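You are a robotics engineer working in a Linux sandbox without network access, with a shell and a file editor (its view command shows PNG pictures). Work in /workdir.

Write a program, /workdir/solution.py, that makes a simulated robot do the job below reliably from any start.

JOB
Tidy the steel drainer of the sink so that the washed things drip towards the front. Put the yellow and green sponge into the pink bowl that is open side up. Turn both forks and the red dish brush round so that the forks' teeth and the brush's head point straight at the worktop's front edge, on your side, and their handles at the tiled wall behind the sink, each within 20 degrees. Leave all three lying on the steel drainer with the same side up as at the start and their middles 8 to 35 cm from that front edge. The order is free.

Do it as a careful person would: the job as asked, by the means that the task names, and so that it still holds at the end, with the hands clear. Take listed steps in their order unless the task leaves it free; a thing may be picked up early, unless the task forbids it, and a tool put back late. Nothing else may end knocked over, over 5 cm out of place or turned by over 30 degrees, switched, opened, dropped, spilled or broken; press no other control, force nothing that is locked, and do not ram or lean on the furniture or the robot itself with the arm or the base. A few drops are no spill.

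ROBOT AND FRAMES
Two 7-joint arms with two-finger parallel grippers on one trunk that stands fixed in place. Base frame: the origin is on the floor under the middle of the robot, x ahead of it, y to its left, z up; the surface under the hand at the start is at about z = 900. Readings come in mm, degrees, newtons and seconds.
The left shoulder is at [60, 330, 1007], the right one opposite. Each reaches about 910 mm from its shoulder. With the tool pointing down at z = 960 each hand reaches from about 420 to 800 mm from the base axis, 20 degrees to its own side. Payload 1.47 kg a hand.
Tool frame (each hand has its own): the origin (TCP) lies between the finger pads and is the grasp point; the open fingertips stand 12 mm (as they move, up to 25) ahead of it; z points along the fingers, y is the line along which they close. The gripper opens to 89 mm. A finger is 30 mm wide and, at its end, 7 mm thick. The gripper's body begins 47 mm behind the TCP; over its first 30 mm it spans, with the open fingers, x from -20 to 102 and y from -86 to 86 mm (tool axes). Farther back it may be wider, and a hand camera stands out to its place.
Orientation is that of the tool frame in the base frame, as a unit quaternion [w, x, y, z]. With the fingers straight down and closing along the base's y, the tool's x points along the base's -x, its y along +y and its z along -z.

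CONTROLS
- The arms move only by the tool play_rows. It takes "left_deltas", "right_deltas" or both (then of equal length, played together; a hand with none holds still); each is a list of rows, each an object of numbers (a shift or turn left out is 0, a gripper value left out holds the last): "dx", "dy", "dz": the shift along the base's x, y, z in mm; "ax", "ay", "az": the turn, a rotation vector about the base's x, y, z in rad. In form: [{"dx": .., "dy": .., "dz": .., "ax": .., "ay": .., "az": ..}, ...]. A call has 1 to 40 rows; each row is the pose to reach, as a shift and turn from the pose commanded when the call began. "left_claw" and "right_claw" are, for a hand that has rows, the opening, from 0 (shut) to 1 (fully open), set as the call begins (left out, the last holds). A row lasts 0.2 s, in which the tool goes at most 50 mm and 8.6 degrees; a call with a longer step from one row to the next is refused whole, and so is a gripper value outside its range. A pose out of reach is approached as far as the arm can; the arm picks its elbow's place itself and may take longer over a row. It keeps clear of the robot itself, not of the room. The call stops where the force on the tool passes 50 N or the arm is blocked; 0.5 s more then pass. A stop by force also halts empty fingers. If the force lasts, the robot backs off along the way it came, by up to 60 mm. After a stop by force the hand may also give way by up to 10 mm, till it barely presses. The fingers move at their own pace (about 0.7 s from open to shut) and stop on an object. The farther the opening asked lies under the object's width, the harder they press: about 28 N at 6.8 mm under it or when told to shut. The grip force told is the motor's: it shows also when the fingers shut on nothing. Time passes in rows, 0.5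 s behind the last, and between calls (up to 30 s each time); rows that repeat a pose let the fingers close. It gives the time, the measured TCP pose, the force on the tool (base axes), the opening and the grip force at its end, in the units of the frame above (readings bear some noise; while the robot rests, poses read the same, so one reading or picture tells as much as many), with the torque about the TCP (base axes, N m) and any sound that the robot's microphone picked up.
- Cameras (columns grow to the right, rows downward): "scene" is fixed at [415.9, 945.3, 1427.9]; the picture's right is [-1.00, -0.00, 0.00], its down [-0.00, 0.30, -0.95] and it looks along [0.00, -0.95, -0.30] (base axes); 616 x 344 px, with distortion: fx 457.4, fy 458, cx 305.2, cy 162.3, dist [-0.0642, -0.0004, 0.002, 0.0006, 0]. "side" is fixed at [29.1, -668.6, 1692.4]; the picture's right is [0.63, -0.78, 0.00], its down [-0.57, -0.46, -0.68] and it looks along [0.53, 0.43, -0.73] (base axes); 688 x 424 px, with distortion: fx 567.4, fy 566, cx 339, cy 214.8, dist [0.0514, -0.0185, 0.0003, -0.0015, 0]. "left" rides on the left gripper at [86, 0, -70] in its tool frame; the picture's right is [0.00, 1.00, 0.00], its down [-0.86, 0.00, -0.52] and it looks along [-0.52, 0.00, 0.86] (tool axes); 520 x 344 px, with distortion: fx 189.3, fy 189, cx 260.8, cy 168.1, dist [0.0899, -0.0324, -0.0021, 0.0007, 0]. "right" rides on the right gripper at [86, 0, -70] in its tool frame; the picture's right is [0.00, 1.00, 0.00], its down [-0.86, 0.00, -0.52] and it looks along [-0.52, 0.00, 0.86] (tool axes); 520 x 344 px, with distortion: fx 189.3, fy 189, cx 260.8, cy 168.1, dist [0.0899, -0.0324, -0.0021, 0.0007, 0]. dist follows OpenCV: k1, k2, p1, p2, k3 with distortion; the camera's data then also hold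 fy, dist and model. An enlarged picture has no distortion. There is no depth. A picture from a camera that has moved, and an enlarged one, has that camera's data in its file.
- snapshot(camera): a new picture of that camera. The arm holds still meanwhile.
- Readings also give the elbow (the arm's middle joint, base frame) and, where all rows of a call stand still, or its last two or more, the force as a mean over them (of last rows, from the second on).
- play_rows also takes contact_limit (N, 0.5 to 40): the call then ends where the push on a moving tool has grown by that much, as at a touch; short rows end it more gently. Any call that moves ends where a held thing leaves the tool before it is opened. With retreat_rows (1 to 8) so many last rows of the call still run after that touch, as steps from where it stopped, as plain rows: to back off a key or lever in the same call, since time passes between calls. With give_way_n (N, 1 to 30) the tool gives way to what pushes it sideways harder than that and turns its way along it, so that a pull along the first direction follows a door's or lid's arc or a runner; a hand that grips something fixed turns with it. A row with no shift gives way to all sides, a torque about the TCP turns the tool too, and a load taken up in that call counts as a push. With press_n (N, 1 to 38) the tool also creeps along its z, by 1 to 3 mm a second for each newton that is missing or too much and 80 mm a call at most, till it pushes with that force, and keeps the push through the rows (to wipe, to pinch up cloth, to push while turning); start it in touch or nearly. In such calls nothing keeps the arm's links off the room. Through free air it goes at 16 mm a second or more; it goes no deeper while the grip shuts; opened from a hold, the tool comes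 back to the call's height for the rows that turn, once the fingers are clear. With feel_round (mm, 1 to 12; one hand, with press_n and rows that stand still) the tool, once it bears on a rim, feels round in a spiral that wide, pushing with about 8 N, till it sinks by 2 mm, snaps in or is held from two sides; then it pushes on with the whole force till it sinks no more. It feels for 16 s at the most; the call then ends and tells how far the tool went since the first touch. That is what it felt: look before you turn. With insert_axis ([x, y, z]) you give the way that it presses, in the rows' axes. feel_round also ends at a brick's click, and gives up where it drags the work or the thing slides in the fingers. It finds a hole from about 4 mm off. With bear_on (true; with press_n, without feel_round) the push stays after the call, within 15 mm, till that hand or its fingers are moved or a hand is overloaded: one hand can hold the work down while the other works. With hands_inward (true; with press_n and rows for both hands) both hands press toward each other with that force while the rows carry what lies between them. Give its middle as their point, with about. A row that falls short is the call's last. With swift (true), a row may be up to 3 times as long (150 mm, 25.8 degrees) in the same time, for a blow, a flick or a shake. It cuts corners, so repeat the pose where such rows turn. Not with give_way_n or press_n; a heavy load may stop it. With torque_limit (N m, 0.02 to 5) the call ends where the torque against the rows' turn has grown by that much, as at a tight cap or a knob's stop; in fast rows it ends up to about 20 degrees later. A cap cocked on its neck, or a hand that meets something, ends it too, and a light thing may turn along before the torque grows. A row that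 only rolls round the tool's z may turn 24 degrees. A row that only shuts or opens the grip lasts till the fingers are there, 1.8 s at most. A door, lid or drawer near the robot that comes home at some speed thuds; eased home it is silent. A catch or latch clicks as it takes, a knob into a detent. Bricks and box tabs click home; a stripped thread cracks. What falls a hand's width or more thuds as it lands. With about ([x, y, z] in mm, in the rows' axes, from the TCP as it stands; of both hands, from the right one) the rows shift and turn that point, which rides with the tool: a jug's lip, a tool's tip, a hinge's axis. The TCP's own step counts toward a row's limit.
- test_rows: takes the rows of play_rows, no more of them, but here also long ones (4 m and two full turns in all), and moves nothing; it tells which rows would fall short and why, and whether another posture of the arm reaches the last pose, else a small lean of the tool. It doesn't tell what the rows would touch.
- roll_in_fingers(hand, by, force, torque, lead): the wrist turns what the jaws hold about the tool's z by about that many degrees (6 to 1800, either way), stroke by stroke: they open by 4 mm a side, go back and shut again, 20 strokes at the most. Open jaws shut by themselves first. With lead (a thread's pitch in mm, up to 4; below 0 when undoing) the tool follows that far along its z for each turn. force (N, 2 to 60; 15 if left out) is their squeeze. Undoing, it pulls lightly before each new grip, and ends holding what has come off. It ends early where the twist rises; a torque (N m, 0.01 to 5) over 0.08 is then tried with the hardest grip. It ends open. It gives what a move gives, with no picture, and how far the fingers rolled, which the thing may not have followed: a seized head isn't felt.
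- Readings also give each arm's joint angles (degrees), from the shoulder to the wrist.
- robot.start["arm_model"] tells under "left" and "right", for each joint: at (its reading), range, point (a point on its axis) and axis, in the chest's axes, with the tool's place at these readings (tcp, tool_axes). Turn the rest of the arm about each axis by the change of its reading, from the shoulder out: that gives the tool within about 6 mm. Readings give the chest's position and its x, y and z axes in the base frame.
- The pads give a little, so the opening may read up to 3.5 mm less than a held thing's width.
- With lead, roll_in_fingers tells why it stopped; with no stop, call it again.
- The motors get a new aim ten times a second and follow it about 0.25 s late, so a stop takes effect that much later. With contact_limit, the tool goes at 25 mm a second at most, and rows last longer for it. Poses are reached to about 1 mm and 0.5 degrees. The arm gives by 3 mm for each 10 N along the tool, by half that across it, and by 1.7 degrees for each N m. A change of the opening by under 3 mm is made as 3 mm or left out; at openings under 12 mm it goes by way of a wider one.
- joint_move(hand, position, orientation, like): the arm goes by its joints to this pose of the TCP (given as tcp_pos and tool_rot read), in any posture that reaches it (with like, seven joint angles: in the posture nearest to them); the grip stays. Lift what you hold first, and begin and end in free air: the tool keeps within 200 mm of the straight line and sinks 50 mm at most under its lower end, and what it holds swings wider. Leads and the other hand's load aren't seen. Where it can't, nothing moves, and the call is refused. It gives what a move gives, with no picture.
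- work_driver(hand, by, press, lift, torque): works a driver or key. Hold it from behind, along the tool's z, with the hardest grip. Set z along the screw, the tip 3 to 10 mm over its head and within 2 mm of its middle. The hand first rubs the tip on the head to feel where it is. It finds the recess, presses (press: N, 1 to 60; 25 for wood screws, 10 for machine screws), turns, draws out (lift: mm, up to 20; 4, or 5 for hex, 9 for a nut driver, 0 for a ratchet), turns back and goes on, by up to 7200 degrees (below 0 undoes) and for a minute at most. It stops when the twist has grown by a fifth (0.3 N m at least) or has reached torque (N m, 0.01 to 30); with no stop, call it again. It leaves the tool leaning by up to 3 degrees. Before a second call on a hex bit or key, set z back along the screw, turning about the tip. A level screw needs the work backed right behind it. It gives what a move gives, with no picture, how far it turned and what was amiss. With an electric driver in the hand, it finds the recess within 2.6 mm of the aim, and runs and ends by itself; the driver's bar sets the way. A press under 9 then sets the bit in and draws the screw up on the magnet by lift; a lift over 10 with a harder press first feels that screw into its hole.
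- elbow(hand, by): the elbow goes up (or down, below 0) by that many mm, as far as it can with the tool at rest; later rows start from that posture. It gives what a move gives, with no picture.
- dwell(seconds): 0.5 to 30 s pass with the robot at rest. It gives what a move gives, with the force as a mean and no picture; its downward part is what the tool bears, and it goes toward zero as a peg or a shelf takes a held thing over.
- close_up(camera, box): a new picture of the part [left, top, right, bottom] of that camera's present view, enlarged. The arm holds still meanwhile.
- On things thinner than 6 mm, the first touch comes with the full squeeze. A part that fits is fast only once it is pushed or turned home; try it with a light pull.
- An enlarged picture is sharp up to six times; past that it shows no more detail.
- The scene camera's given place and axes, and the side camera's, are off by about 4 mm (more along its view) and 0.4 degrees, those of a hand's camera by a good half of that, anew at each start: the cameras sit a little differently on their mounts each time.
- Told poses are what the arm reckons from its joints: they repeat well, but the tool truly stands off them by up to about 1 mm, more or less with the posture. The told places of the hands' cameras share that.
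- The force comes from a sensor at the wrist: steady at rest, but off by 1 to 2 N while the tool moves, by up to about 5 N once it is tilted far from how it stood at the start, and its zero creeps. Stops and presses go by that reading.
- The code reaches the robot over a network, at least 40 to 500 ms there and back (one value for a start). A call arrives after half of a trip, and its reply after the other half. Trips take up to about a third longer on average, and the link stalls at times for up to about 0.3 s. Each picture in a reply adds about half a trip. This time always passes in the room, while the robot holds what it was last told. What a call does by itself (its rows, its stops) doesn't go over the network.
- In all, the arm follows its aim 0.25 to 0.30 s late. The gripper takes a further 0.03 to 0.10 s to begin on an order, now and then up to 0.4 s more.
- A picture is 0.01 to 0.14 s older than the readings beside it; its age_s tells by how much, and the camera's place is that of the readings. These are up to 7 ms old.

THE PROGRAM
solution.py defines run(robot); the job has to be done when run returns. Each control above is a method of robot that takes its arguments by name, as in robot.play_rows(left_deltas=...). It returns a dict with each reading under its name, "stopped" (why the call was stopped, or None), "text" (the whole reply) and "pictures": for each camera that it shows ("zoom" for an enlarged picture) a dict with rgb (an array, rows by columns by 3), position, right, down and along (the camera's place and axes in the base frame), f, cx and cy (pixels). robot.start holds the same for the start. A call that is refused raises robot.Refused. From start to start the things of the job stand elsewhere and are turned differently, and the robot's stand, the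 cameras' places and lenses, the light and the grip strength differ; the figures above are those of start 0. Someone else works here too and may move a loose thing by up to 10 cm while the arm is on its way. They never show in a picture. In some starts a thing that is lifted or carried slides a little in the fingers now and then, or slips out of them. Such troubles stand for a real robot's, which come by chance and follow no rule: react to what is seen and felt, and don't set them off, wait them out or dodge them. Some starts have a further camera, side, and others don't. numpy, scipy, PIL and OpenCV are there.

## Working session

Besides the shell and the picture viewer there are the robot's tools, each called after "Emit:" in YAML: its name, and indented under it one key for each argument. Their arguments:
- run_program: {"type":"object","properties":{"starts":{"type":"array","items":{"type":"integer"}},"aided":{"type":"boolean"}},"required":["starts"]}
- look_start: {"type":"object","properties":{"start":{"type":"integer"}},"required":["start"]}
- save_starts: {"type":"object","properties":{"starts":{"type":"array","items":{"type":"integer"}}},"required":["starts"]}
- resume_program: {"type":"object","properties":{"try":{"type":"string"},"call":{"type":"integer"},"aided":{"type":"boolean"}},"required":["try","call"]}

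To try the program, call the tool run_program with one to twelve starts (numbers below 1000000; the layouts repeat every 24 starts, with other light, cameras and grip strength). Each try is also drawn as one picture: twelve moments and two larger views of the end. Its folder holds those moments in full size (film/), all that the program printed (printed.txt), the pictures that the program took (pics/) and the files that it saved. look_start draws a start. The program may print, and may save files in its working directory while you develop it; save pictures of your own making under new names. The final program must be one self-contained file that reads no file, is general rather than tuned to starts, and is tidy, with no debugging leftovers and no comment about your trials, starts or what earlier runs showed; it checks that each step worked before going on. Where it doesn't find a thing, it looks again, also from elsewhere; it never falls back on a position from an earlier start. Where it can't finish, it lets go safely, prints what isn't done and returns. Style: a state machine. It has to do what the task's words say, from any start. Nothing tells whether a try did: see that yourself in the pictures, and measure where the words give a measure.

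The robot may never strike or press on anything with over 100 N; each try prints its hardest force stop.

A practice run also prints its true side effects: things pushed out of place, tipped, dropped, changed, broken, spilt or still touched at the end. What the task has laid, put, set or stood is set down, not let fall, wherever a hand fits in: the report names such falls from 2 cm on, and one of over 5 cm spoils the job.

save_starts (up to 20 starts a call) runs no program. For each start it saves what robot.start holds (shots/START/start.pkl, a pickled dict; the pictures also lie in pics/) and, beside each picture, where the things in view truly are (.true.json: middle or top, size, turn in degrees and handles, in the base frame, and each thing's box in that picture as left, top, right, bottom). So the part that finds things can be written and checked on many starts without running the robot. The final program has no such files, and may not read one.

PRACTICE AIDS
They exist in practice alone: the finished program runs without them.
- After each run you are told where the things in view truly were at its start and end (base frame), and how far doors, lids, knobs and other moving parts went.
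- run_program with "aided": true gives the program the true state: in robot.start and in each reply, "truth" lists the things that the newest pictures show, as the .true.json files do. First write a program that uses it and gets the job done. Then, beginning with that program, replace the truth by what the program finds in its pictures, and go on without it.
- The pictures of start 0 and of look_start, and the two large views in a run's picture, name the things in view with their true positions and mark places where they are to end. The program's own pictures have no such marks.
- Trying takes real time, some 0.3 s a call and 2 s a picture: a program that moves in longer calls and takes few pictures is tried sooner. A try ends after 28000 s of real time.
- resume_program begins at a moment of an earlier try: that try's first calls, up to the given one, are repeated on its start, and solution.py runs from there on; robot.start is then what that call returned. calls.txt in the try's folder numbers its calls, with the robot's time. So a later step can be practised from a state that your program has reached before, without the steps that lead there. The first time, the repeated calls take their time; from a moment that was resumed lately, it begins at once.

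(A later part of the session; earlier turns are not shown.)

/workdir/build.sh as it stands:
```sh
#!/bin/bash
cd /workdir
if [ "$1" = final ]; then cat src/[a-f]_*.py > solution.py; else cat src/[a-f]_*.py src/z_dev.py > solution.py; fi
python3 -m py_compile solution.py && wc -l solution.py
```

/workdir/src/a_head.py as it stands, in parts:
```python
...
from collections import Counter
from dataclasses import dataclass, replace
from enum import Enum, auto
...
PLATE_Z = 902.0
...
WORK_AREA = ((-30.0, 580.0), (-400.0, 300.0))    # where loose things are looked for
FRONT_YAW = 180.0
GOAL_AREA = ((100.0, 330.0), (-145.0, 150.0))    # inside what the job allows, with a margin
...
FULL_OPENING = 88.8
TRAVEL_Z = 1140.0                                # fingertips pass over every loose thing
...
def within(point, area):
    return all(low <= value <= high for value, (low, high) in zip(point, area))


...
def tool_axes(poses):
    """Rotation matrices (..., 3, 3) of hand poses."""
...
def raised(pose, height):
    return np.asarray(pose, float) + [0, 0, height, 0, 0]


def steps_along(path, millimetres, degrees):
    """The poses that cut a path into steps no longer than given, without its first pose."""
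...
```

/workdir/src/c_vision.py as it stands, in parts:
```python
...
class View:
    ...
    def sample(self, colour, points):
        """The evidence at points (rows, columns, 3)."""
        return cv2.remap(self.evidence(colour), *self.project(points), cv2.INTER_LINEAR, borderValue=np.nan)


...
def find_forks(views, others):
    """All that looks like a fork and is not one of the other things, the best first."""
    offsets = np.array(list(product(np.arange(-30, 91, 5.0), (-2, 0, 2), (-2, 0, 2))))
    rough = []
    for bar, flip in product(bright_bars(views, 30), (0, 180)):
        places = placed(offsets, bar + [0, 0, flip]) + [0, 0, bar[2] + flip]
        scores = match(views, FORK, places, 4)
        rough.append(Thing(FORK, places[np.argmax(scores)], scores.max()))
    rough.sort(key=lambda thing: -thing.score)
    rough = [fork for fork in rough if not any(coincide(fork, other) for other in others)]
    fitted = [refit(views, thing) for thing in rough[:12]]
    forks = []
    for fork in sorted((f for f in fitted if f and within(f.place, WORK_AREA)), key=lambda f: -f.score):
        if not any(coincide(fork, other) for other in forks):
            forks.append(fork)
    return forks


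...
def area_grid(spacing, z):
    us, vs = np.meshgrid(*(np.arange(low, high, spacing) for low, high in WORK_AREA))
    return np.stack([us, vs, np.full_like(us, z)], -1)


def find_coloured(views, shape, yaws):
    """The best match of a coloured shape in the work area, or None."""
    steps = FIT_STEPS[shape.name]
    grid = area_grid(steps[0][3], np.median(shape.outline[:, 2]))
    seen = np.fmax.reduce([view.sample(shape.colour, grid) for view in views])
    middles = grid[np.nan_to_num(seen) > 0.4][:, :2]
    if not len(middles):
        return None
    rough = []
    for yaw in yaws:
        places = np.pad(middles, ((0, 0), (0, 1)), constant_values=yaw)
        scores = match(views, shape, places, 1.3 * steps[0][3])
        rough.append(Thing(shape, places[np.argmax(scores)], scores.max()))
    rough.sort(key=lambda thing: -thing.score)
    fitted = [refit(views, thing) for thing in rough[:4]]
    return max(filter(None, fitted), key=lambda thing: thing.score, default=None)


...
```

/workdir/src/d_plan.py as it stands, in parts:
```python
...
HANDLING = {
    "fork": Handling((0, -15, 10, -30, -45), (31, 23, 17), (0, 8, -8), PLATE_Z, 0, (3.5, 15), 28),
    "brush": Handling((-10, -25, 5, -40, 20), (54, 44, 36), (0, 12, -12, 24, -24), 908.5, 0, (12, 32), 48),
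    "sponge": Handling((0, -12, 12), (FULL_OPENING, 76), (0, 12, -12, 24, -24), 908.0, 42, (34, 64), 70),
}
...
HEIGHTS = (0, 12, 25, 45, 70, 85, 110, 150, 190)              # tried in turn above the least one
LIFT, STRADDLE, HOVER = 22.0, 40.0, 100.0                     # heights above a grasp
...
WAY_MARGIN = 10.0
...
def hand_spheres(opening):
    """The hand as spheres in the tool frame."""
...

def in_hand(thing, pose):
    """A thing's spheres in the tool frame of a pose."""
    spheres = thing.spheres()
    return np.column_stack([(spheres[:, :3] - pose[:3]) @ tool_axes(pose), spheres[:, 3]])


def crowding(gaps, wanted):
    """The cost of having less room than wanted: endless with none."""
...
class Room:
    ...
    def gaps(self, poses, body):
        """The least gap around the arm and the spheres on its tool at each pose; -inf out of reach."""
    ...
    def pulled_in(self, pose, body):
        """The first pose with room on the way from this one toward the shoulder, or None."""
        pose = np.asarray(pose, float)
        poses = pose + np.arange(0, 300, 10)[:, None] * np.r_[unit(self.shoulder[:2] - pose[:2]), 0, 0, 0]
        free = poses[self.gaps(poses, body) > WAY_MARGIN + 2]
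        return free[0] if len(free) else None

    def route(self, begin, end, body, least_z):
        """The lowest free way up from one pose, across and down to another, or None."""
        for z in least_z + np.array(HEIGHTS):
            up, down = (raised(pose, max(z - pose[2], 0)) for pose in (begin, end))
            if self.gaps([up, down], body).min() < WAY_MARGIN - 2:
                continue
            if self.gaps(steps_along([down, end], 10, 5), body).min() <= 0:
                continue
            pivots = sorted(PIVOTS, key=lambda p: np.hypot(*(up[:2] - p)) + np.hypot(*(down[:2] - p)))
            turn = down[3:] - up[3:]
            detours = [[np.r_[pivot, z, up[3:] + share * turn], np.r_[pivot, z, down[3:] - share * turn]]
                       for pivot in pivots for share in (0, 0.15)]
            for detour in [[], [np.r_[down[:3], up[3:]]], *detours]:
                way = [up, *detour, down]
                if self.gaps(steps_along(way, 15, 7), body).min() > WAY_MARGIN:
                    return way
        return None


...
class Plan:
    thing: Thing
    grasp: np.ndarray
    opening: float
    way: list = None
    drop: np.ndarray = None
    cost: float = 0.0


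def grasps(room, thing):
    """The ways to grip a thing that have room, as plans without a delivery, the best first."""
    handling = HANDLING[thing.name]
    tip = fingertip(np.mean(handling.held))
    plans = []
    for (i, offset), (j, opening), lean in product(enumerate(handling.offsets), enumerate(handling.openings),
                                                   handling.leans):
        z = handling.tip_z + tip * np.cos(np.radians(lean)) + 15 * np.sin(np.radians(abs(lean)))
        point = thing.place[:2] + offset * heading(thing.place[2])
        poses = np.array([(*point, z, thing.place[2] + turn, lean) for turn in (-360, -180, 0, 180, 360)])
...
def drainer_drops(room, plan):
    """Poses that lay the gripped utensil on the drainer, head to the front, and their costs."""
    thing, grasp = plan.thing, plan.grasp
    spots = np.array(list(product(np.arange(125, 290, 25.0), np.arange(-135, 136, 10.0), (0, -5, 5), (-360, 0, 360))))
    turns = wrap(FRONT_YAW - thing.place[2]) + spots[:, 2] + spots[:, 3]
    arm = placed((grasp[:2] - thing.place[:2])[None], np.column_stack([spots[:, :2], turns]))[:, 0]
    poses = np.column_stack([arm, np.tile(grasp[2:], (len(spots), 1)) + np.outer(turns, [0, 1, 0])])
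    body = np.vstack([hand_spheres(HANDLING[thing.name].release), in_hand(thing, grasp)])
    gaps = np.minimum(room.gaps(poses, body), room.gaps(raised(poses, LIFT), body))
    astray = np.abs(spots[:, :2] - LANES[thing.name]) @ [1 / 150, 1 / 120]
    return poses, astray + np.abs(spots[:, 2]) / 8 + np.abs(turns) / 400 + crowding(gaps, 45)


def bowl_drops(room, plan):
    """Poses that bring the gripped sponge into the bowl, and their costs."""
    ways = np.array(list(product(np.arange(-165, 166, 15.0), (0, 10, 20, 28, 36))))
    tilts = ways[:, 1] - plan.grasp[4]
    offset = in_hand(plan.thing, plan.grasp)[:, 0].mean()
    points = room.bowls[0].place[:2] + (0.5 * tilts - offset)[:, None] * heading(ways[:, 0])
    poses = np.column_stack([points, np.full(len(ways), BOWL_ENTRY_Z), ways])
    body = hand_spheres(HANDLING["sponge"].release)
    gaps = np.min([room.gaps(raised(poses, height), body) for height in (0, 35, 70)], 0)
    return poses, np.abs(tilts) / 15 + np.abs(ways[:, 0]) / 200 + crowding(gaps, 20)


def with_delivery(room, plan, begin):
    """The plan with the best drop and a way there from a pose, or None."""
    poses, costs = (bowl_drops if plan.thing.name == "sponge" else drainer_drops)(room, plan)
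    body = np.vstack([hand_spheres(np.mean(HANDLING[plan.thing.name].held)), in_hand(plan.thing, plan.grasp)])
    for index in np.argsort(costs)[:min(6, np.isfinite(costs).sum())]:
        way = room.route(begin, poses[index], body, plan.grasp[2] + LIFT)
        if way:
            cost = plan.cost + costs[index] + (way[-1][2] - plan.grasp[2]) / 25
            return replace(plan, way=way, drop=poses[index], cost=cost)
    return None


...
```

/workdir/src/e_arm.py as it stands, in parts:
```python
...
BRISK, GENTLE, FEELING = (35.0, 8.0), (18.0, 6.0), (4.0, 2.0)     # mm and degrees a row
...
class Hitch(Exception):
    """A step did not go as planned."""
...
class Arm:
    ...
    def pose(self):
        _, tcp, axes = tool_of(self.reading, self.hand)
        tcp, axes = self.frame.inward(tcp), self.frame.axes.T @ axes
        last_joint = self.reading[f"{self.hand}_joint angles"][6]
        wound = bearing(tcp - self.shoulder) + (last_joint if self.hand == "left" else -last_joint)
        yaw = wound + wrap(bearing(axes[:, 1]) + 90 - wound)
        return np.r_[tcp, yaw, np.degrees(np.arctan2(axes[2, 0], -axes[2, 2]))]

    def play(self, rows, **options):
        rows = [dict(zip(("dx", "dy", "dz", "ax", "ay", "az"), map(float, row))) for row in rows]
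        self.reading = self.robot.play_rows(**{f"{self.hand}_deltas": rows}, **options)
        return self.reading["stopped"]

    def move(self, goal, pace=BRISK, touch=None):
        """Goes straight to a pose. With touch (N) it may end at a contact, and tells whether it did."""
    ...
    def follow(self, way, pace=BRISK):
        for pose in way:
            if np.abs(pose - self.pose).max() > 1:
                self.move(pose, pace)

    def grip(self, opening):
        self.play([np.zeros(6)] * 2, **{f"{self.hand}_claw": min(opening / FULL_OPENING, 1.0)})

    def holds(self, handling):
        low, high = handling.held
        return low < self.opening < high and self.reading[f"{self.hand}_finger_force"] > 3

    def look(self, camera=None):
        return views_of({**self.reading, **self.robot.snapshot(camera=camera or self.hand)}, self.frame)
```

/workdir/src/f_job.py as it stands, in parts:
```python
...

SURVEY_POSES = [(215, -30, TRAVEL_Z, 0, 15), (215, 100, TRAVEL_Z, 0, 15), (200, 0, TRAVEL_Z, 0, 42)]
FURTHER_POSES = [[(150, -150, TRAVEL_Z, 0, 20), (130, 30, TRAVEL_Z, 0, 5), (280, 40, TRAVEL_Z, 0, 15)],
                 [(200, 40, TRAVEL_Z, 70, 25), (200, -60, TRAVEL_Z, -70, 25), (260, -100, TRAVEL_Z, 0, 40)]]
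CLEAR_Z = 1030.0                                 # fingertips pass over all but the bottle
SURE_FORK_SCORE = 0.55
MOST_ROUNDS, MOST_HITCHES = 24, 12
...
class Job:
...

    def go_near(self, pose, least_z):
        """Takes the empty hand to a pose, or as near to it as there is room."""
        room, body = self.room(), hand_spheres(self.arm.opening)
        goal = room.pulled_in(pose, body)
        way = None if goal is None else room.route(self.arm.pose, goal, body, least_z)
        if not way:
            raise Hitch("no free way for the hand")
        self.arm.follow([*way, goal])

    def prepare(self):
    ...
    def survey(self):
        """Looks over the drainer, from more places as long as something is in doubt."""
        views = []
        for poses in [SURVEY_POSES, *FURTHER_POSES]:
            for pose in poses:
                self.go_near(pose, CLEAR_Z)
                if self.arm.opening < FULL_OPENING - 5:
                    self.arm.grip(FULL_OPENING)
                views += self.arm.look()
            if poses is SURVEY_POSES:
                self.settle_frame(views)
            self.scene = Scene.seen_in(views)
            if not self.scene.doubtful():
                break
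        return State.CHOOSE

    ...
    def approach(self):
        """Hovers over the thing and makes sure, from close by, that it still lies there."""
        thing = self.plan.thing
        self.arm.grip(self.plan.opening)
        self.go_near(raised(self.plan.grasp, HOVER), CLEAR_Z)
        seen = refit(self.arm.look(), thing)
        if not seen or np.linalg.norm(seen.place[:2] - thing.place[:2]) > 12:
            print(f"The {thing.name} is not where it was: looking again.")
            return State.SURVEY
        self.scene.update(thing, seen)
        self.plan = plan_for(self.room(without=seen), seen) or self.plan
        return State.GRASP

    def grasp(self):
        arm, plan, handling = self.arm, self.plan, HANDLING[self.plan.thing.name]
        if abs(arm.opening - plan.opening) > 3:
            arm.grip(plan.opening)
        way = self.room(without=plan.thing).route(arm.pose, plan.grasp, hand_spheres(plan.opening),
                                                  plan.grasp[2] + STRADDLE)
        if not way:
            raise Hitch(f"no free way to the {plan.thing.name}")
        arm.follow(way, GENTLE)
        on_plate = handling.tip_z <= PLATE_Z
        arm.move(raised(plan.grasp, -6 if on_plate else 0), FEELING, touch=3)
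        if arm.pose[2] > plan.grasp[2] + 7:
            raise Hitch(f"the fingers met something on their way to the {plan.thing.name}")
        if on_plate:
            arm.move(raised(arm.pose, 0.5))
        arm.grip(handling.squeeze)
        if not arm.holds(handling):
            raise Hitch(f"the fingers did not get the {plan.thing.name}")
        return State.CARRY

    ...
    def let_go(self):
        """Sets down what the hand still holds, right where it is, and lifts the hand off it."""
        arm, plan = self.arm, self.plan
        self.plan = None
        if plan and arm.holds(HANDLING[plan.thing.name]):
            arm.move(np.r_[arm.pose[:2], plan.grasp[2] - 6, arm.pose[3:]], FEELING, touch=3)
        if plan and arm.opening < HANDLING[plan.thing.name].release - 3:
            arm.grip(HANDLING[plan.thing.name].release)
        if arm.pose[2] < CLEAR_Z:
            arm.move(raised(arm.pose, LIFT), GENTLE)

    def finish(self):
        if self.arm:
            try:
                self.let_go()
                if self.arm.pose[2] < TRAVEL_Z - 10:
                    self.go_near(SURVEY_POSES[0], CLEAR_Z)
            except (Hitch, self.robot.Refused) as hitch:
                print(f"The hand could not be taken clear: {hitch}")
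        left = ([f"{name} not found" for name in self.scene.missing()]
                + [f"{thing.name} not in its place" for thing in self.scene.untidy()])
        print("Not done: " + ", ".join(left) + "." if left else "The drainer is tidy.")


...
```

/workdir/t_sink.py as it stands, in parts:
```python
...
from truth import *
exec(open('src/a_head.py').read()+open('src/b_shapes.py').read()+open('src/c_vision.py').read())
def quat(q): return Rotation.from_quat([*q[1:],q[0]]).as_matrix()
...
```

View /workdir/view/a.png

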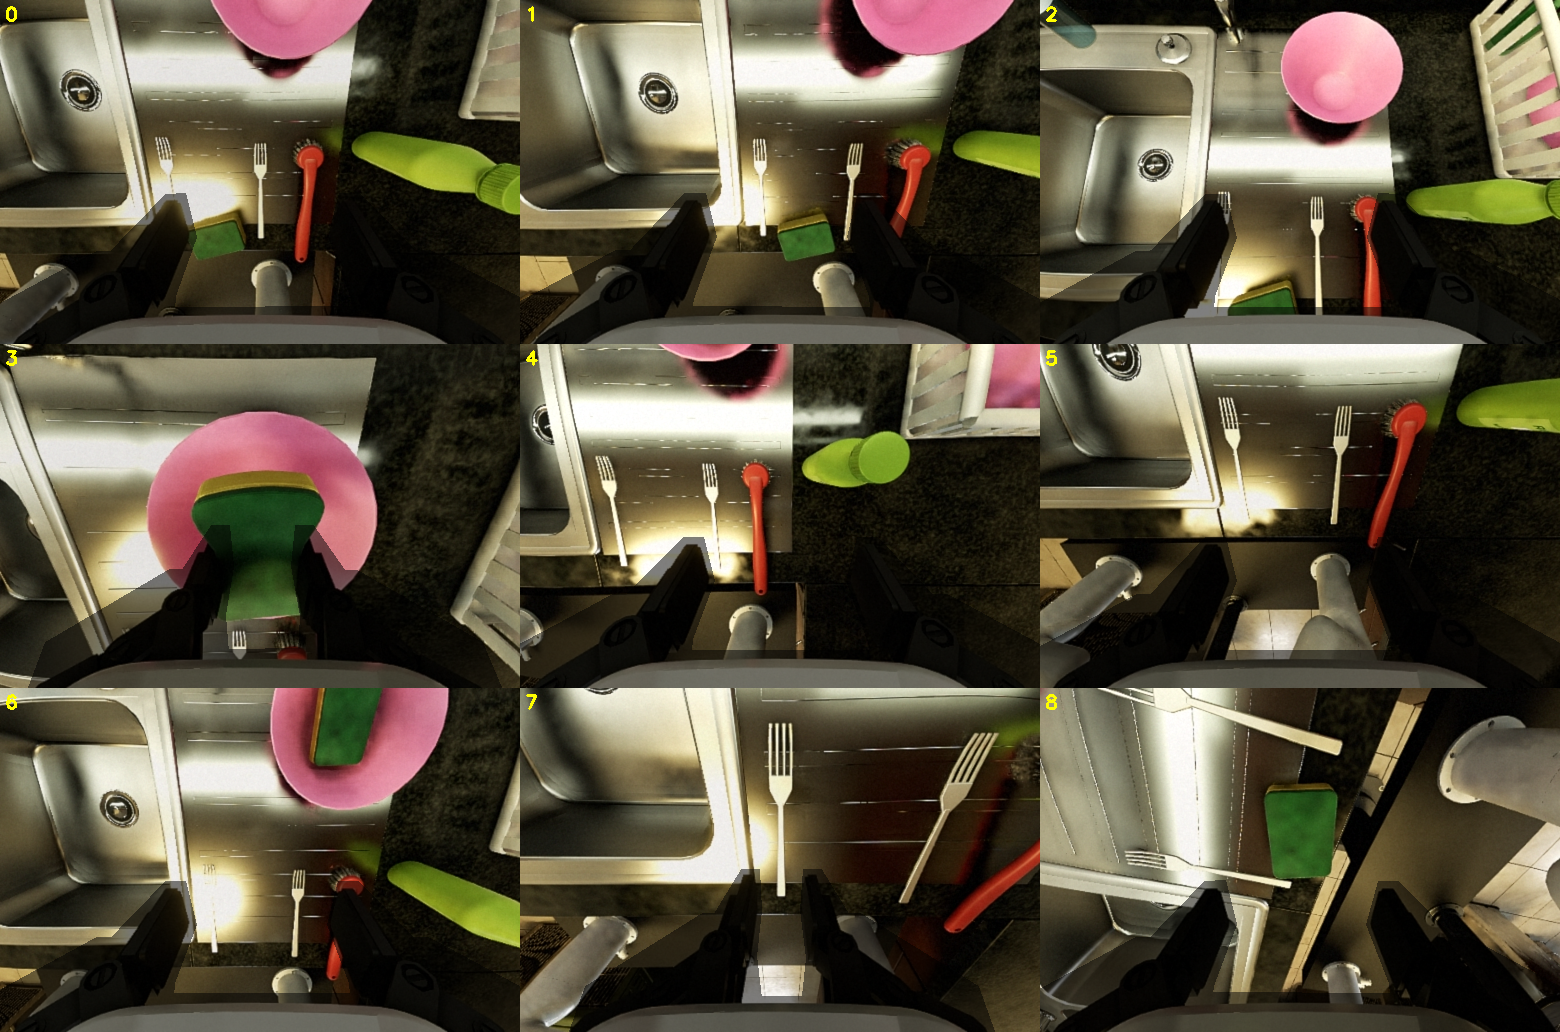

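```bash
cd /workdir && python3 - <<'EOF'
def sub(f,a,b):
    p='/workdir/src/'+f;s=open(p).read()
    assert a in s,(f,a)
    open(p,'w').write(s.replace(a,b,1))
sub('c_vision.py','''    grid = area_grid(steps[0][3], np.median(shape.outline[:, 2]))
    seen = np.fmax.reduce([view.sample(shape.colour, grid) for view in views])
    middles = grid[np.nan_to_num(seen) > 0.4][:, :2]
''','''    spacing = steps[0][3]
    grid = area_grid(spacing, np.median(shape.outline[:, 2]))
    seen = np.nan_to_num(np.fmax.reduce([view.sample(shape.colour, grid) for view in views]))
    cells = 1 + 2 * int(0.7 * np.hypot(*shape.outline[:, :2].T).min() / spacing)    # the middle may be covered
    middles = grid[cv2.dilate(seen, np.ones((cells, cells))) > 0.4][:, :2]
''')
sub('c_vision.py','1.3 * steps[0][3])','1.3 * spacing)')
sub('c_vision.py','within(f.place, WORK_AREA)','within(f.place, FORK_AREA)')
sub('a_head.py','FRONT_YAW = 180.0','FORK_AREA = ((0.0, 540.0), (-290.0, 230.0))      # keeps off the bright slats of the rack\nFRONT_YAW = 180.0')
sub('a_head.py','from dataclasses','from contextlib import suppress\nfrom dataclasses')
sub('d_plan.py','''        for z in least_z + np.array(HEIGHTS):
            up, down = (raised(pose, max(z - pose[2], 0)) for pose in (begin, end))
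            if self.gaps([up, down], body).min() < WAY_MARGIN - 2:
                continue
            if self.gaps(steps_along([down, end], 10, 5), body).min() <= 0:
                continue
''','''        for margin, z in product((WAY_MARGIN, 2), least_z + np.array(HEIGHTS)):
            up, down = (raised(pose, max(z - pose[2], 0)) for pose in (begin, end))
            if self.gaps([up, down] if up[2] > begin[2] + 3 else [down], body).min() <= margin:
                continue
            if self.gaps(steps_along([down, end], 10, 5), body).min() <= 0:
                continue
''')
sub('d_plan.py','''body).min() > WAY_MARGIN:
                    return way''','''body).min() > margin:
                    return way''')
sub('e_arm.py','.max() > 1:','.max() > 2.5:')
sub('e_arm.py','''        self.play([np.zeros(6)] * 2, **{f"{self.hand}_claw": min(opening / FULL_OPENING, 1.0)})''','''        if abs(opening - self.opening) > 3:
            self.play([np.zeros(6)] * 2, **{f"{self.hand}_claw": opening / FULL_OPENING})''')
sub('f_job.py','''SURVEY_POSES = [(215, -30, TRAVEL_Z, 0, 15), (215, 100, TRAVEL_Z, 0, 15), (200, 0, TRAVEL_Z, 0, 42)]
FURTHER_POSES = [[(150, -150, TRAVEL_Z, 0, 20), (130, 30, TRAVEL_Z, 0, 5), (280, 40, TRAVEL_Z, 0, 15)],
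''','''SURVEY_POSES = [(120, 30, TRAVEL_Z, 0, 14), (150, -140, TRAVEL_Z, 0, 20), (200, 0, TRAVEL_Z, 0, 45),
                (215, 190, TRAVEL_Z, -20, 15)]
FURTHER_POSES = [[(280, 40, TRAVEL_Z, 0, 15), (215, -60, TRAVEL_Z, 0, 10), (70, 110, TRAVEL_Z, 0, 8)],
''')
sub('f_job.py','SURE_FORK_SCORE = 0.55','SURE_FORK_SCORE = 0.7')
sub('f_job.py','''        """Takes the empty hand to a pose, or as near to it as there is room."""
        room, body = self.room(), hand_spheres(self.arm.opening)
        goal = room.pulled_in(pose, body)
        way = None if goal is None else room.route(self.arm.pose, goal, body, least_z)
        if not way:
            raise Hitch("no free way for the hand")
        self.arm.follow([*way, goal])
''','''        """Takes the empty hand to a pose, or as near to it as there is room; tells whether it could."""
        room, body = self.room(), hand_spheres(self.arm.opening)
        goal = room.pulled_in(pose, body)
        way = None if goal is None else room.route(self.arm.pose, goal, body, CLEAR_Z)
        if way:
            self.arm.follow([*way, goal])
        return bool(way)
''')
sub('f_job.py','def go_near(self, pose, least_z)','def go_near(self, pose)')
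sub('f_job.py','''                self.go_near(pose, CLEAR_Z)
                if self.arm.opening < FULL_OPENING - 5:
                    self.arm.grip(FULL_OPENING)
                views += self.arm.look()
''','''                if self.go_near(pose):
                    self.arm.grip(FULL_OPENING)
                views += self.arm.look()
''')
sub('f_job.py','''        self.go_near(raised(self.plan.grasp, HOVER), CLEAR_Z)
''','''        if not self.go_near(raised(self.plan.grasp, HOVER)):
            raise Hitch(f"no free way over the {thing.name}")
''')
sub('f_job.py','''        if abs(arm.opening - plan.opening) > 3:
            arm.grip(plan.opening)
''','''        arm.grip(plan.opening)
''')
sub('f_job.py','''        on_plate = handling.tip_z <= PLATE_Z
        arm.move(raised(plan.grasp, -6 if on_plate else 0), FEELING, touch=3)
''','''        arm.move(raised(plan.grasp, -6 if handling.tip_z <= PLATE_Z else 0), FEELING, touch=3)
''')
sub('f_job.py','''        if on_plate:
            arm.move(raised(arm.pose, 0.5))
''','')
sub('f_job.py','''        """Sets down what the hand still holds, right where it is, and lifts the hand off it."""
        arm, plan = self.arm, self.plan
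        self.plan = None
        if plan and arm.holds(HANDLING[plan.thing.name]):
            arm.move(np.r_[arm.pose[:2], plan.grasp[2] - 6, arm.pose[3:]], FEELING, touch=3)
        if plan and arm.opening < HANDLING[plan.thing.name].release - 3:
            arm.grip(HANDLING[plan.thing.name].release)
        if arm.pose[2] < CLEAR_Z:
''','''        """Sets down what the hand still holds, if it can where that lay, and lifts the hand off it."""
        arm, plan = self.arm, self.plan
        if plan and arm.holds(HANDLING[plan.thing.name]):
            with suppress(Hitch):
                room = self.room(without=plan.thing)
                arm.follow(room.route(arm.pose, plan.grasp, plan.body(), plan.grasp[2] + LIFT) or [], GENTLE)
            arm.move(np.r_[arm.pose[:2], plan.grasp[2] - 6, arm.pose[3:]], FEELING, touch=3)
        if plan:
            arm.grip(plan.opening)
        self.plan = None
        if arm.pose[2] < CLEAR_Z:
''')
sub('f_job.py','self.go_near(SURVEY_POSES[0], CLEAR_Z)','self.go_near(SURVEY_POSES[0])')
sub('d_plan.py','''    cost: float = 0.0

''','''    cost: float = 0.0

    def load(self):
        """The gripped thing's spheres in the tool frame."""
        spheres = self.thing.spheres()
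        return np.column_stack([(spheres[:, :3] - self.grasp[:3]) @ tool_axes(self.grasp), spheres[:, 3]])

    def body(self, opening=None):
        """The hand's spheres, by default at its grip, with those of its load."""
        return np.vstack([hand_spheres(opening or np.mean(HANDLING[self.thing.name].held)), self.load()])

''')
sub('d_plan.py','''def in_hand(thing, pose):
    """A thing's spheres in the tool frame of a pose."""
    spheres = thing.spheres()
    return np.column_stack([(spheres[:, :3] - pose[:3]) @ tool_axes(pose), spheres[:, 3]])


''','')
sub('d_plan.py','body = np.vstack([hand_spheres(HANDLING[thing.name].release), in_hand(thing, grasp)])','body = plan.body(HANDLING[thing.name].release)')
sub('d_plan.py','in_hand(plan.thing, plan.grasp)[:, 0].mean()','plan.load()[:, 0].mean()')
sub('d_plan.py','''    body = np.vstack([hand_spheres(np.mean(HANDLING[plan.thing.name].held)), in_hand(plan.thing, plan.grasp)])
''','')
sub('d_plan.py','room.route(begin, poses[index], body, ','room.route(begin, poses[index], plan.body(), ')
EOF
./build.sh && python3 t_plan.py 0 21 12
```

```text
1106 solution.py
== 0
   sponge [ 50.   53.  104.8] grasp [ 50.   53.  930.8 -75.2   0. ] 88.8 drop [430. -65. 960.   0.   0.] z 92 via [] cost 4.3 0.2s
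   fork [140. 135.   0.] grasp [140.  135.  926.7   0.    0. ] 31 drop [200.  105.  926.7 180.    0. ] z 22 via [] cost 1.3 0.2s
   fork [130. -30.   0.] grasp [130.  -30.  926.7   0.    0. ] 31 drop [200.   35.  926.7 180.    0. ] z 22 via [array([200.,  35.])] cost 1.9 0.2s
   brush [ 109. -110.    0.] grasp [  99.  -110.   933.3    0.     0. ] 54 drop [ 185.   -75.   933.3 -180.     0. ] z 22 via [array([200., -20.])] cost 1.6 0.2s
== 21
   sponge [246.1  48.1 172.3] grasp [ 246.1   48.1  930.8 -187.7    0. ] 88.8 drop [458.3 -17.5 960.  -30.   36. ] z 107 via [array([240.,  60.])] cost 9.0 0.4s
   fork [174.7 135.1   0. ] grasp [174.7 135.1 926.7   0.    0. ] 31 drop [ 200.   105.   926.7 -180.     0. ] z 22 via [] cost 1.3 0.1s
   fork [164.8 -30.4   0. ] grasp [164.8 -30.4 926.7   0.    0. ] 31 drop [ 200.    35.   926.7 -180.     0. ] z 22 via [array([240.,  60.])] cost 1.9 0.1s
   brush [ 142.9 -110.3    0. ] grasp [ 102.9 -110.3  933.3    0.     0. ] 54 drop [ 240.   -45.   933.3 -180.     0. ] z 22 via [array([160.,   0.])] cost 2.3 0.2s
== 12
   sponge [135.   52.  177.4] grasp [135.   52.  930.8  -2.6   0. ] 88.8 drop [ 426. -184.  960.    0.    0.] z 92 via [] cost 4.1 0.2s
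   fork [175. 135.   0.] grasp [175.  135.  926.7   0.    0. ] 31 drop [200.  105.  926.7 180.    0. ] z 22 via [] cost 1.3 0.2s
   fork [165. -30.   0.] grasp [165.  -30.  926.7   0.    0. ] 31 drop [200.   35.  926.7 180.    0. ] z 22 via [array([200.,  35.])] cost 1.9 0.2s
   brush [ 103. -178.   48.] grasp [  96.3 -185.4  933.3   48.     0. ] 54 drop [ 210.   -65.   933.3 -180.     0. ] z 22 via [array([200., -20.])] cost 1.6 0.2s
```

Emit:
run_program:
  starts: [2,7,12,21]
  aided: true

```text
start 2: the program ran to its end; ended at 197 s after 104 calls; force stops 0; side effects: none; picture: runs/008_start2/film.png
truly, at the start (base frame, mm): sponge middle [399.0, -179.0, 918.0]; mixing bowl middle [759.0, -412.0, 941.0], turned -91.0 degrees; fork middle [559.0, -171.0, 907.0], turned 0.0 degrees; steel drainer top [550.0, -270.0, 902.0], turned -90.0 degrees; fork middle [522.0, -300.0, 906.0], turned -90.0 degrees; dish brush middle [501.0, -380.0, 922.0], turned 0.0 degrees; dish soap bottle middle [611.0, -490.0, 1000.0], turned -90.0 degrees
truly, at the end (base frame, mm): sponge middle [780.0, -410.0, 942.0]; mixing bowl middle [759.0, -412.0, 941.0], turned -91.0 degrees; fork middle [541.0, -161.0, 906.0], turned 90.0 degrees; steel drainer top [550.0, -270.0, 902.0], turned -90.0 degrees; fork middle [539.0, -231.0, 906.0], turned 90.0 degrees; dish brush middle [541.0, -312.0, 922.0], turned 179.0 degrees; plug middle [854.0, -20.0, 918.0], turned -90.0 degrees; filter tap lever middle [899.0, -156.0, 985.0], turned to -0.0 degrees (shut 0.0, open 60.0); water bottle middle [876.0, 160.0, 1045.0], turned -90.0 degrees; dish soap bottle middle [611.0, -490.0, 1000.0], turned -90.0 degrees
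truly, parts that move: filter tap lever turns from 0 (shut) to 60 (open) degrees: -0 at the start, -0 to -0 on the way, -0 at the end; worktop lamp switch turns from -7 (shut) to 7 (open) degrees: 7 at the start, 7 to 7 on the way, 7 at the end
t152 r [ 215.2  190.8 1140.3  -20.1   14.9] o53.8 g0.0 F[-0.8, 0.5, 0.5] q7 48.9 ez 1287  
    83 t155 r [ 148.4 -109.8 1033.1    0.1    0.2] o53.8 g0.0 F[-0.9, 0.3, 0.2] q7 3.7 ez 1299  
APPROACH brush [ 163.5 -111.    -0.3] 0.97 grasp [ 153.5 -111.   933.3   -0.3    0. ] 54 drop [210.  -45.  933.3 180.    0. ] z 967
TRUE  bottle(271,-223,1000|-90|0) bowl(419,-145,941|-91|0) brush(161,-114,922|0|0) fork(199,36,906|-180|0) fork(200,106,906|-180|0) sponge(440,-143,942|nan|None)
    85 t158 r [ 153.8 -111.2  973.5   -0.4    0. ] o53.8 g0.1 F[-0.9, 0.2, 0.4] q7 2.9 ez 1300  
    86 t161 r [ 152.7 -110.7  932.7   -0.4   -0. ] o53.8 g0.1 F[-0.6, 0.0, 0.5] q7 -0.1 ez 1301  
    87 t163 r [ 152.7 -111.1  933.4   -0.4   -0. ] o21.8 g28.1 F[-0.7, 0.0, 0.2] q7 -0.1 ez 1301  
    88 t164 r [ 153.5 -110.9  967.9   -0.4   -0.1] o21.8 g27.9 F[-0.8, 0.2, -0.6] q7 2.5 ez 1301  
    89 t168 r [183.2 -76.8 967.1  92.8  -0.1] o21.8 g27.9 F[-0.7, -0.3, 0.0] q7 -91.7 ez 1301  
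    90 t172 r [209.7 -44.9 967.8 180.3   0. ] o21.8 g27.8 F[-0.5, 0.1, -0.3] q7 -148.3 ez 1236  
    91 t176 r [210.2 -44.7 933.7 180.1  -0.1] o21.8 g27.7 F[-0.2, -0.2, 0.6] q7 -147.0 ez 1229 STOP stopped in row 11 (right hand): the force on the tool changed by as much as was asked; the commanded pose now  
    92 t177 r [210.2 -44.7 933.7 180.1   0. ] o48.3 g0.0 F[-0.6, -0.1, 0.2] q7 -147.0 ez 1229  
    93 t178 r [209.4 -45.4 968.3 180.1  -0.1] o48.3 g0.0 F[-0.8, -0.4, 0.5] q7 -148.4 ez 1236  
    94 t180 r [ 208.7  -45.4 1029.4  180.1   -0.1] o48.3 g0.0 F[-0.3, -0.4, 0.5] q7 -150.7 ez 1246  
    95 t183 r [ 163.6   -5.8 1087.6   86.1    7.4] o48.3 g0.1 F[-1.0, -0.4, 0.4] q7 -67.7 ez 1289  
    96 t186 r [ 119.6   29.7 1139.1   -0.2   13.8] o48.3 g0.1 F[-1.1, 0.5, 0.3] q7 28.4 ez 1290  
    97 t188 r [ 119.9   29.9 1139.6    0.1   13.9] o88.3 g0.0 F[-1.0, 0.0, 0.3] q7 28.3 ez 1290  
    99 t190 r [ 149.5 -140.8 1139.9   -0.    20.3] o88.3 g0.1 F[-1.1, 0.2, 1.1] q7 10.5 ez 1271  
   101 t192 r [ 199.4    1.  1139.9    0.1   44.8] o88.3 g0.1 F[-1.3, 0.2, 0.6] q7 37.5 ez 1281  
   103 t196 r [ 215.4  188.7 1140.6  -20.    15.1] o88.3 g0.1 F[-1.1, 0.0, 0.5] q7 49.1 ez 1287  
SCENE [ 340.7 -265.8   -0.2] home fork(203,108|180)0.85 fork(199,39|-180)0.86 brush(202,-41|180)0.94 bowl(417,-141|0)0.90 bottle(280,-233|0)0.97 cpu 2.0
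TRUE  bottle(271,-223,1000|-90|0) bowl(419,-145,941|-91|0) brush(200,-46,922|179|4) fork(198,35,906|-180|0) fork(200,105,906|-180|0) sponge(440,-143,942|nan|None)
The drainer is tidy.

start 7: the program ran to its end; ended at 162 s after 105 calls; force stops 0; side effects: none; picture: runs/008_start7/film.png
truly, at the start (base frame, mm): sponge middle [589.0, -216.0, 918.0]; mixing bowl middle [764.0, -411.0, 941.0], turned -50.0 degrees; fork middle [484.0, -119.0, 907.0], turned -82.0 degrees; steel drainer top [500.0, -270.0, 902.0], turned -90.0 degrees; fork middle [443.0, -353.0, 906.0], turned -90.0 degrees; dish brush middle [480.0, -403.0, 922.0], turned 0.0 degrees; dish soap bottle middle [590.0, -513.0, 1000.0], turned -90.0 degrees
truly, at the end (base frame, mm): sponge middle [785.0, -412.0, 942.0]; mixing bowl middle [764.0, -411.0, 941.0], turned -50.0 degrees; fork middle [489.0, -167.0, 906.0], turned 90.0 degrees; steel drainer top [500.0, -270.0, 902.0], turned -90.0 degrees; fork middle [492.0, -235.0, 906.0], turned 90.0 degrees; dish brush middle [490.0, -356.0, 922.0], turned 180.0 degrees; plug middle [804.0, -20.0, 918.0], turned -90.0 degrees; filter tap lever middle [849.0, -156.0, 985.0], turned to -0.0 degrees (shut 0.0, open 60.0); kitchen sink tap spout middle [732.0, 392.0, 1174.0], turned to 0.0 degrees (shut 0.0, open 60.0); water bottle middle [826.0, 160.0, 1045.0], turned -90.0 degrees
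truly, parts that move: kitchen sink tap spout turns from 0 (shut) to 60 (open) degrees: 0 at the start, 0 to 0 on the way, 0 at the end; filter tap lever turns from 0 (shut) to 60 (open) degrees: -0 at the start, -0 to -0 on the way, -0 at the end; worktop lamp switch turns from -7 (shut) to 7 (open) degrees: 7 at the start, 7 to 7 on the way, 7 at the end; pan cupboard door turns from 0 (shut) to 100 (open) degrees: 0 at the start, 0 to 0 on the way, 0 at the end
128 r [ 214.4  190.2 1140.4  -19.8   15.4] o54.0 g0.1 F[-0.3, 0.0, 0.1] q7 12.2 ez 1170  
    84 t130 r [ 179.  -130.5 1033.4   -0.2    0. ] o54.0 g0.0 F[0.2, 0.3, -0.2] q7 -42.8 ez 1233  
APPROACH brush [ 190.3 -132.7   -0.2] 0.99 grasp [ 180.3 -132.7  933.3   -0.2    0. ] 54 drop [ 210.   -85.   933.3 -180.     0. ] z 955
TRUE  bottle(301,-243,1000|-90|0) bowl(475,-140,941|-50|0) brush(191,-133,922|0|0) fork(200,103,906|-180|0) fork(203,35,906|-180|0) sponge(496,-141,942|nan|None)
    86 t132 r [ 180.4 -132.7  973.3   -0.2   -0.2] o54.0 g0.2 F[0.0, 0.0, 0.3] q7 -44.5 ez 1226  
    87 t135 r [ 180.4 -133.   933.8   -0.2   -0.1] o54.0 g0.2 F[0.2, -0.3, 0.2] q7 -45.7 ez 1221  
    88 t136 r [ 180.4 -133.   933.8   -0.2   -0.1] o21.6 g28.1 F[0.1, -0.1, 0.2] q7 -45.8 ez 1221  
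    89 t137 r [ 179.9 -132.8  954.5   -0.2   -0.2] o21.6 g28.2 F[0.0, 0.1, -1.0] q7 -44.8 ez 1225  
    90 t141 r [ 194.7 -109.5  954.9  -89.9    0.4] o21.6 g27.7 F[-0.2, 0.0, -0.6] q7 38.7 ez 1149  
    91 t144 r [ 210.3  -84.8  955.6 -180.1    0.1] o21.6 g28.0 F[-0.1, -0.1, -0.7] q7 127.9 ez 1093  
    92 t147 r [ 210.5  -84.9  934.4 -180.    -0.2] o21.6 g27.8 F[-0.1, 0.0, 0.5] q7 127.3 ez 1084 STOP stopped in row 8 (right hand): the force on the tool changed by as much as was asked; the commanded pose now l 
    93 t148 r [ 210.5  -84.9  934.4 -180.    -0.2] o47.5 g0.0 F[0.0, 0.0, 0.1] q7 127.3 ez 1084  
    94 t149 r [ 209.3  -84.9  955.7 -180.    -0. ] o47.5 g0.1 F[-0.3, 0.0, 0.1] q7 127.9 ez 1094  
    95 t150 r [ 210.2  -84.7 1030.  -180.     0.2] o47.5 g0.1 F[-0.3, 0.1, -0.2] q7 129.5 ez 1130  
    96 t153 r [ 163.1  -25.3 1087.5  -86.     7.2] o47.5 g0.0 F[-0.2, -0.9, -0.3] q7 50.3 ez 1180  
    97 t156 r [ 119.2   30.5 1139.3   -0.2   14.1] o47.5 g0.1 F[0.2, 0.1, 0.0] q7 -19.5 ez 1217  
    98 t157 r [ 120.    30.7 1139.    -0.2   14.1] o88.8 g0.1 F[0.0, 0.2, 0.0] q7 -19.5 ez 1217  
   100 t159 r [ 150.  -141.1 1140.1    0.4   19.7] o88.8 g0.1 F[0.1, -0.6, -0.2] q7 -38.4 ez 1261  
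   102 t160 r [ 199.9    0.4 1140.5   -0.5   45. ] o88.8 g0.1 F[0.3, 0.3, 0.0] q7 -30.8 ez 1191  
   104 t162 r [ 214.4  190.5 1139.8  -20.1   15.4] o88.8 g0.0 F[-0.4, 0.5, 0.2] q7 19.0 ez 1211  
SCENE [ 288.8 -271.     0.1] home fork(202,103|-180)0.83 fork(204,36|-180)0.83 brush(203,-82|-180)0.93 bowl(472,-137|0)0.92 bottle(313,-260|0)0.98 cpu 2.0
TRUE  bowl(475,-141,941|-50|0) brush(201,-85,922|180|0) fork(200,104,906|180|0) fork(203,36,906|180|0) sponge(496,-142,942|nan|None)
The drainer is tidy.

start 12: the program ran to its end; ended at 183 s after 107 calls; force stops 0; side effects: none; picture: runs/008_start12/film.png
truly, at the start (base frame, mm): sponge middle [370.0, -268.0, 918.0]; mixing bowl middle [661.0, -504.0, 940.0], turned 130.0 degrees; fork middle [410.0, -185.0, 906.0], turned -90.0 degrees; steel drainer top [450.0, -320.0, 902.0], turned -90.0 degrees; fork middle [400.0, -350.0, 906.0], turned -90.0 degrees; dish brush middle [338.0, -498.0, 921.0], turned 48.0 degrees; dish soap bottle middle [489.0, -540.0, 1000.0], turned -90.0 degrees
truly, at the end (base frame, mm): sponge middle [665.0, -505.0, 939.0]; mixing bowl middle [661.0, -504.0, 940.0], turned 130.0 degrees; fork middle [443.0, -212.0, 906.0], turned 90.0 degrees; steel drainer top [450.0, -320.0, 902.0], turned -90.0 degrees; fork middle [442.0, -282.0, 906.0], turned 90.0 degrees; dish brush middle [439.0, -394.0, 922.0], turned 180.0 degrees; kitchen sink tap spout middle [682.0, 342.0, 1174.0], turned to 0.0 degrees (shut 0.0, open 60.0); plug middle [754.0, -70.0, 918.0], turned -90.0 degrees; filter tap lever middle [799.0, -206.0, 985.0], turned to -0.0 degrees (shut 0.0, open 60.0); water bottle middle [776.0, 110.0, 1045.0], turned -90.0 degrees; dish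 soap bottle middle [489.0, -540.0, 1000.0], turned -90.0 degrees
truly, parts that move: kitchen sink tap spout turns from 0 (shut) to 60 (open) degrees: 0 at the start, 0 to 0 on the way, 0 at the end; filter tap lever turns from 0 (shut) to 60 (open) degrees: -0 at the start, -0 to -0 on the way, -0 at the end; worktop lamp switch turns from -7 (shut) to 7 (open) degrees: 7 at the start, 7 to 7 on the way, 7 at the end
.97 grasp [  93.2 -188.2  933.3   47.7    0. ] 54 drop [ 210.   -75.   933.3 -180.     0. ] z 955
TRUE  bottle(251,-222,1000|-90|0) bowl(423,-186,940|130|2) brush(100,-181,921|48|1) fork(203,35,906|-180|0) fork(204,105,906|-180|0) sponge(427,-187,939|nan|None)
    86 t147 r [  93.1 -188.1  974.    47.6   -0.2] o53.6 g0.1 F[0.1, -0.2, 0.3] q7 -83.6 ez 1287  
    87 t150 r [  93.  -188.3  932.6   47.5    0.2] o53.6 g0.0 F[-0.4, -0.4, 0.2] q7 -83.7 ez 1291  
    88 t151 r [  93.1 -188.2  932.7   47.5    0.3] o21.6 g27.4 F[-0.2, -0.6, 0.4] q7 -83.7 ez 1291  
    89 t152 r [  93.  -188.2  956.1   48.1   -0.3] o21.6 g27.4 F[0.2, -0.2, -0.6] q7 -83.8 ez 1290  
    90 t155 r [200.5 -19.3 954.8  13.6   0.2] o21.6 g28.0 F[0.1, -0.3, -0.6] q7 -25.1 ez 1297  
    91 t159 r [200.7 -20.4 955.2 -68.9   0.1] o21.6 g28.0 F[0.2, -0.1, -0.5] q7 51.0 ez 1287  
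    92 t162 r [ 200.   -19.7  955.2 -146.    -0.1] o21.6 g28.1 F[0.1, -0.1, -0.8] q7 117.8 ez 1260  
    93 t164 r [ 209.9  -75.1  955.6 -180.3    0.1] o21.6 g27.7 F[0.0, -0.2, -0.8] q7 142.8 ez 1256  
    94 t166 r [ 210.3  -75.2  934.3 -180.2   -0. ] o21.6 g27.6 F[0.3, 0.0, 0.1] q7 142.4 ez 1258 STOP stopped in row 8 (right hand): the force on the tool changed by as much as was asked; the commanded pose now l 
    95 t168 r [ 210.3  -75.2  934.3 -180.2   -0. ] o47.6 g0.1 F[0.1, -0.2, 0.0] q7 142.4 ez 1258  
    96 t169 r [ 208.8  -75.5  955.7 -180.2    0.1] o47.6 g0.1 F[0.0, -0.1, -0.2] q7 142.7 ez 1258  
    97 t170 r [ 209.   -75.3 1029.5 -180.2   -0.1] o47.6 g0.1 F[-0.1, -0.1, 0.1] q7 144.3 ez 1259  
    98 t173 r [ 162.5  -20.3 1087.5  -86.1    7.4] o47.6 g0.0 F[0.1, 0.0, -0.6] q7 67.5 ez 1265  
    99 t176 r [ 120.3   30.3 1139.7    0.3   14.4] o47.6 g0.1 F[0.5, -0.9, -0.3] q7 -6.1 ez 1244  
   100 t177 r [ 120.    30.  1140.3    0.2   14.3] o88.9 g0.1 F[0.5, -0.7, -0.3] q7 -6.0 ez 1244  
   102 t179 r [ 150.4 -140.8 1139.7    0.2   19.5] o88.9 g0.0 F[0.5, -0.9, 0.1] q7 -26.1 ez 1271  
   104 t181 r [ 199.9    1.1 1140.5   -0.5   45.3] o88.9 g0.0 F[1.0, -2.3, 0.1] q7 -12.8 ez 1220  
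   106 t183 r [ 215.3  190.3 1140.1  -20.3   15.3] o88.9 g0.1 F[0.7, -0.7, -0.2] q7 34.4 ez 1280  
SCENE [ 238.9 -316.9   -0.2] home fork(206,106|-180)0.82 fork(205,35|180)0.83 brush(205,-76|-180)0.95 bowl(424,-185|0)0.83 bottle(257,-231|0)0.97 cpu 2.1
TRUE  bottle(251,-222,1000|-90|0) bowl(423,-186,940|130|2) brush(200,-77,922|-180|0) fork(203,36,906|-180|0) fork(204,106,906|-180|0) sponge(427,-187,939|nan|None)
The drainer is tidy.

start 21: the program ran to its end; ended at 210 s after 115 calls; force stops 0; side effects: none; picture: runs/008_start21/film.png
truly, at the start (base frame, mm): sponge middle [674.0, 290.0, 918.0]; mixing bowl middle [853.0, 389.0, 941.0], turned 108.0 degrees; fork middle [562.0, 301.0, 906.0], turned -45.0 degrees; steel drainer top [686.0, 234.0, 902.0], turned -45.0 degrees; fork middle [672.0, 177.0, 906.0], turned -45.0 degrees; dish brush middle [713.0, 105.0, 921.0], turned 45.0 degrees
truly, at the end (base frame, mm): sponge middle [869.0, 395.0, 939.0]; mixing bowl middle [853.0, 389.0, 941.0], turned 108.0 degrees; fork middle [601.0, 296.0, 906.0], turned 135.0 degrees; steel drainer top [686.0, 234.0, 902.0], turned -45.0 degrees; fork middle [648.0, 243.0, 906.0], turned 135.0 degrees; dish brush middle [713.0, 105.0, 921.0], turned 45.0 degrees; dish soap bottle middle [869.0, 106.0, 1000.0], turned -45.0 degrees
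truly, parts that move: filter tap lever turns from 0 (shut) to 60 (open) degrees: -0 at the start, -0 to -0 on the way, -0 at the end; worktop lamp switch turns from -7 (shut) to 7 (open) degrees: 7 at the start, 7 to 7 on the way, 7 at the end
0.1, 0.0] q7 85.2 ez 1193  
SURVEY: the arm fell short of its pose
    97 t184 l [ 121.    30.4 1140.3   -0.1   13.9] o88.7 g0.2 F[0.5, 0.1, 0.0] q7 90.9 ez 1206  
    99 t186 l [ 111.3  -50.7 1139.6    0.1   19.2] o88.7 g0.2 F[0.6, 0.1, 0.0] q7 85.4 ez 1192  
   100 t188 l [ 110.4  -52.  1139.8    0.3   20. ] o88.7 g0.1 F[0.8, 0.3, 0.0] q7 85.7 ez 1193  
   102 t191 l [ 200.6   -0.6 1138.7   -0.6   44.9] o88.7 g0.1 F[1.3, 0.6, -0.4] q7 90.9 ez 1217  
   104 t194 l [ 214.4  189.5 1140.8  -20.1   15. ] o88.7 g0.1 F[0.0, -0.1, -0.3] q7 62.6 ez 1181  
SCENE [535.5  79.4  45.1] home fork(198,106|-179)0.76 fork(193,37|-179)0.79 brush(140,-105|-1)0.91 bowl(437,-5|0)0.98 bottle(262,-250|0)0.98 cpu 2.4
TRUE  bottle(254,-217,1000|-90|0) bowl(443,-6,941|63|0) brush(144,-108,921|-0|1) fork(195,36,906|180|0) fork(200,107,906|180|0) sponge(459,-13,939|nan|None)
CHOOSE brush [ 140.  -104.8   -0.5] 0.91 grasp [ 115.  -104.6  933.3   -0.5    0. ] 54 drop [ 200.   -65.   933.3 -180.     0. ] z 955
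   106 t198 l [ 216.9  191.6 1140.1  -19.7   14.9] o54.0 g0.0 F[0.5, -0.1, -0.3] q7 62.5 ez 1181  
   107 t201 l [ 102.6  -77.5 1033.4   -0.5   -0. ] o54.0 g0.0 F[-0.3, -0.1, -0.6] q7 85.7 ez 1146  
APPROACH brush [ 142.6 -108.    -0.5] 0.95 grasp [ 102.6 -107.7  933.3   -0.5    0. ] 54 drop [ 215.   -55.   933.3 -180.     0. ] z 955
TRUE  bottle(254,-217,1000|-90|0) bowl(443,-6,941|63|0) brush(144,-108,921|-0|1) fork(195,36,906|180|0) fork(200,107,906|180|0) sponge(459,-13,939|nan|None)
   109 t204 l [ 102.8 -100.9  983.6   -0.6   -0. ] o54.0 g0.1 F[0.2, -0.1, -0.2] q7 87.3 ez 1119  
GRASP: the arm fell short of its pose
   110 t205 l [102.9 -99.7 987.9  -0.6  -0. ] o54.0 g0.2 F[0.1, -0.2, 0.0] q7 87.2 ez 1121  
RECOVER: the arm fell short of its pose
   111 t206 l [102.2 -98.8 991.9  -0.6  -0. ] o54.0 g0.1 F[-0.1, -0.4, -0.1] q7 87.2 ez 1122  
RECOVER: the arm fell short of its pose
   112 t207 l [103.1 -98.1 994.6  -0.6  -0. ] o54.0 g0.0 F[0.1, -0.2, -0.2] q7 86.9 ez 1123  
RECOVER: the arm fell short of its pose
   113 t208 l [102.9 -96.8 998.4  -0.6  -0. ] o54.0 g0.1 F[0.1, -0.5, -0.4] q7 86.3 ez 1129  
RECOVER: the arm fell short of its pose
   114 t209 l [ 103.   -96.5 1000.7   -0.6   -0. ] o54.0 g0.0 F[0.1, -0.2, -0.2] q7 86.1 ez 1130  
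RECOVER: the arm fell short of its pose
   115 t210 l [ 103.6  -95.3 1004.6   -0.3    0.2] o54.0 g0.0 F[0.0, -0.2, -0.3] q7 86.5 ez 1132  
The hand could not be taken clear: the arm fell short of its pose
Not done: brush not in its place.
```

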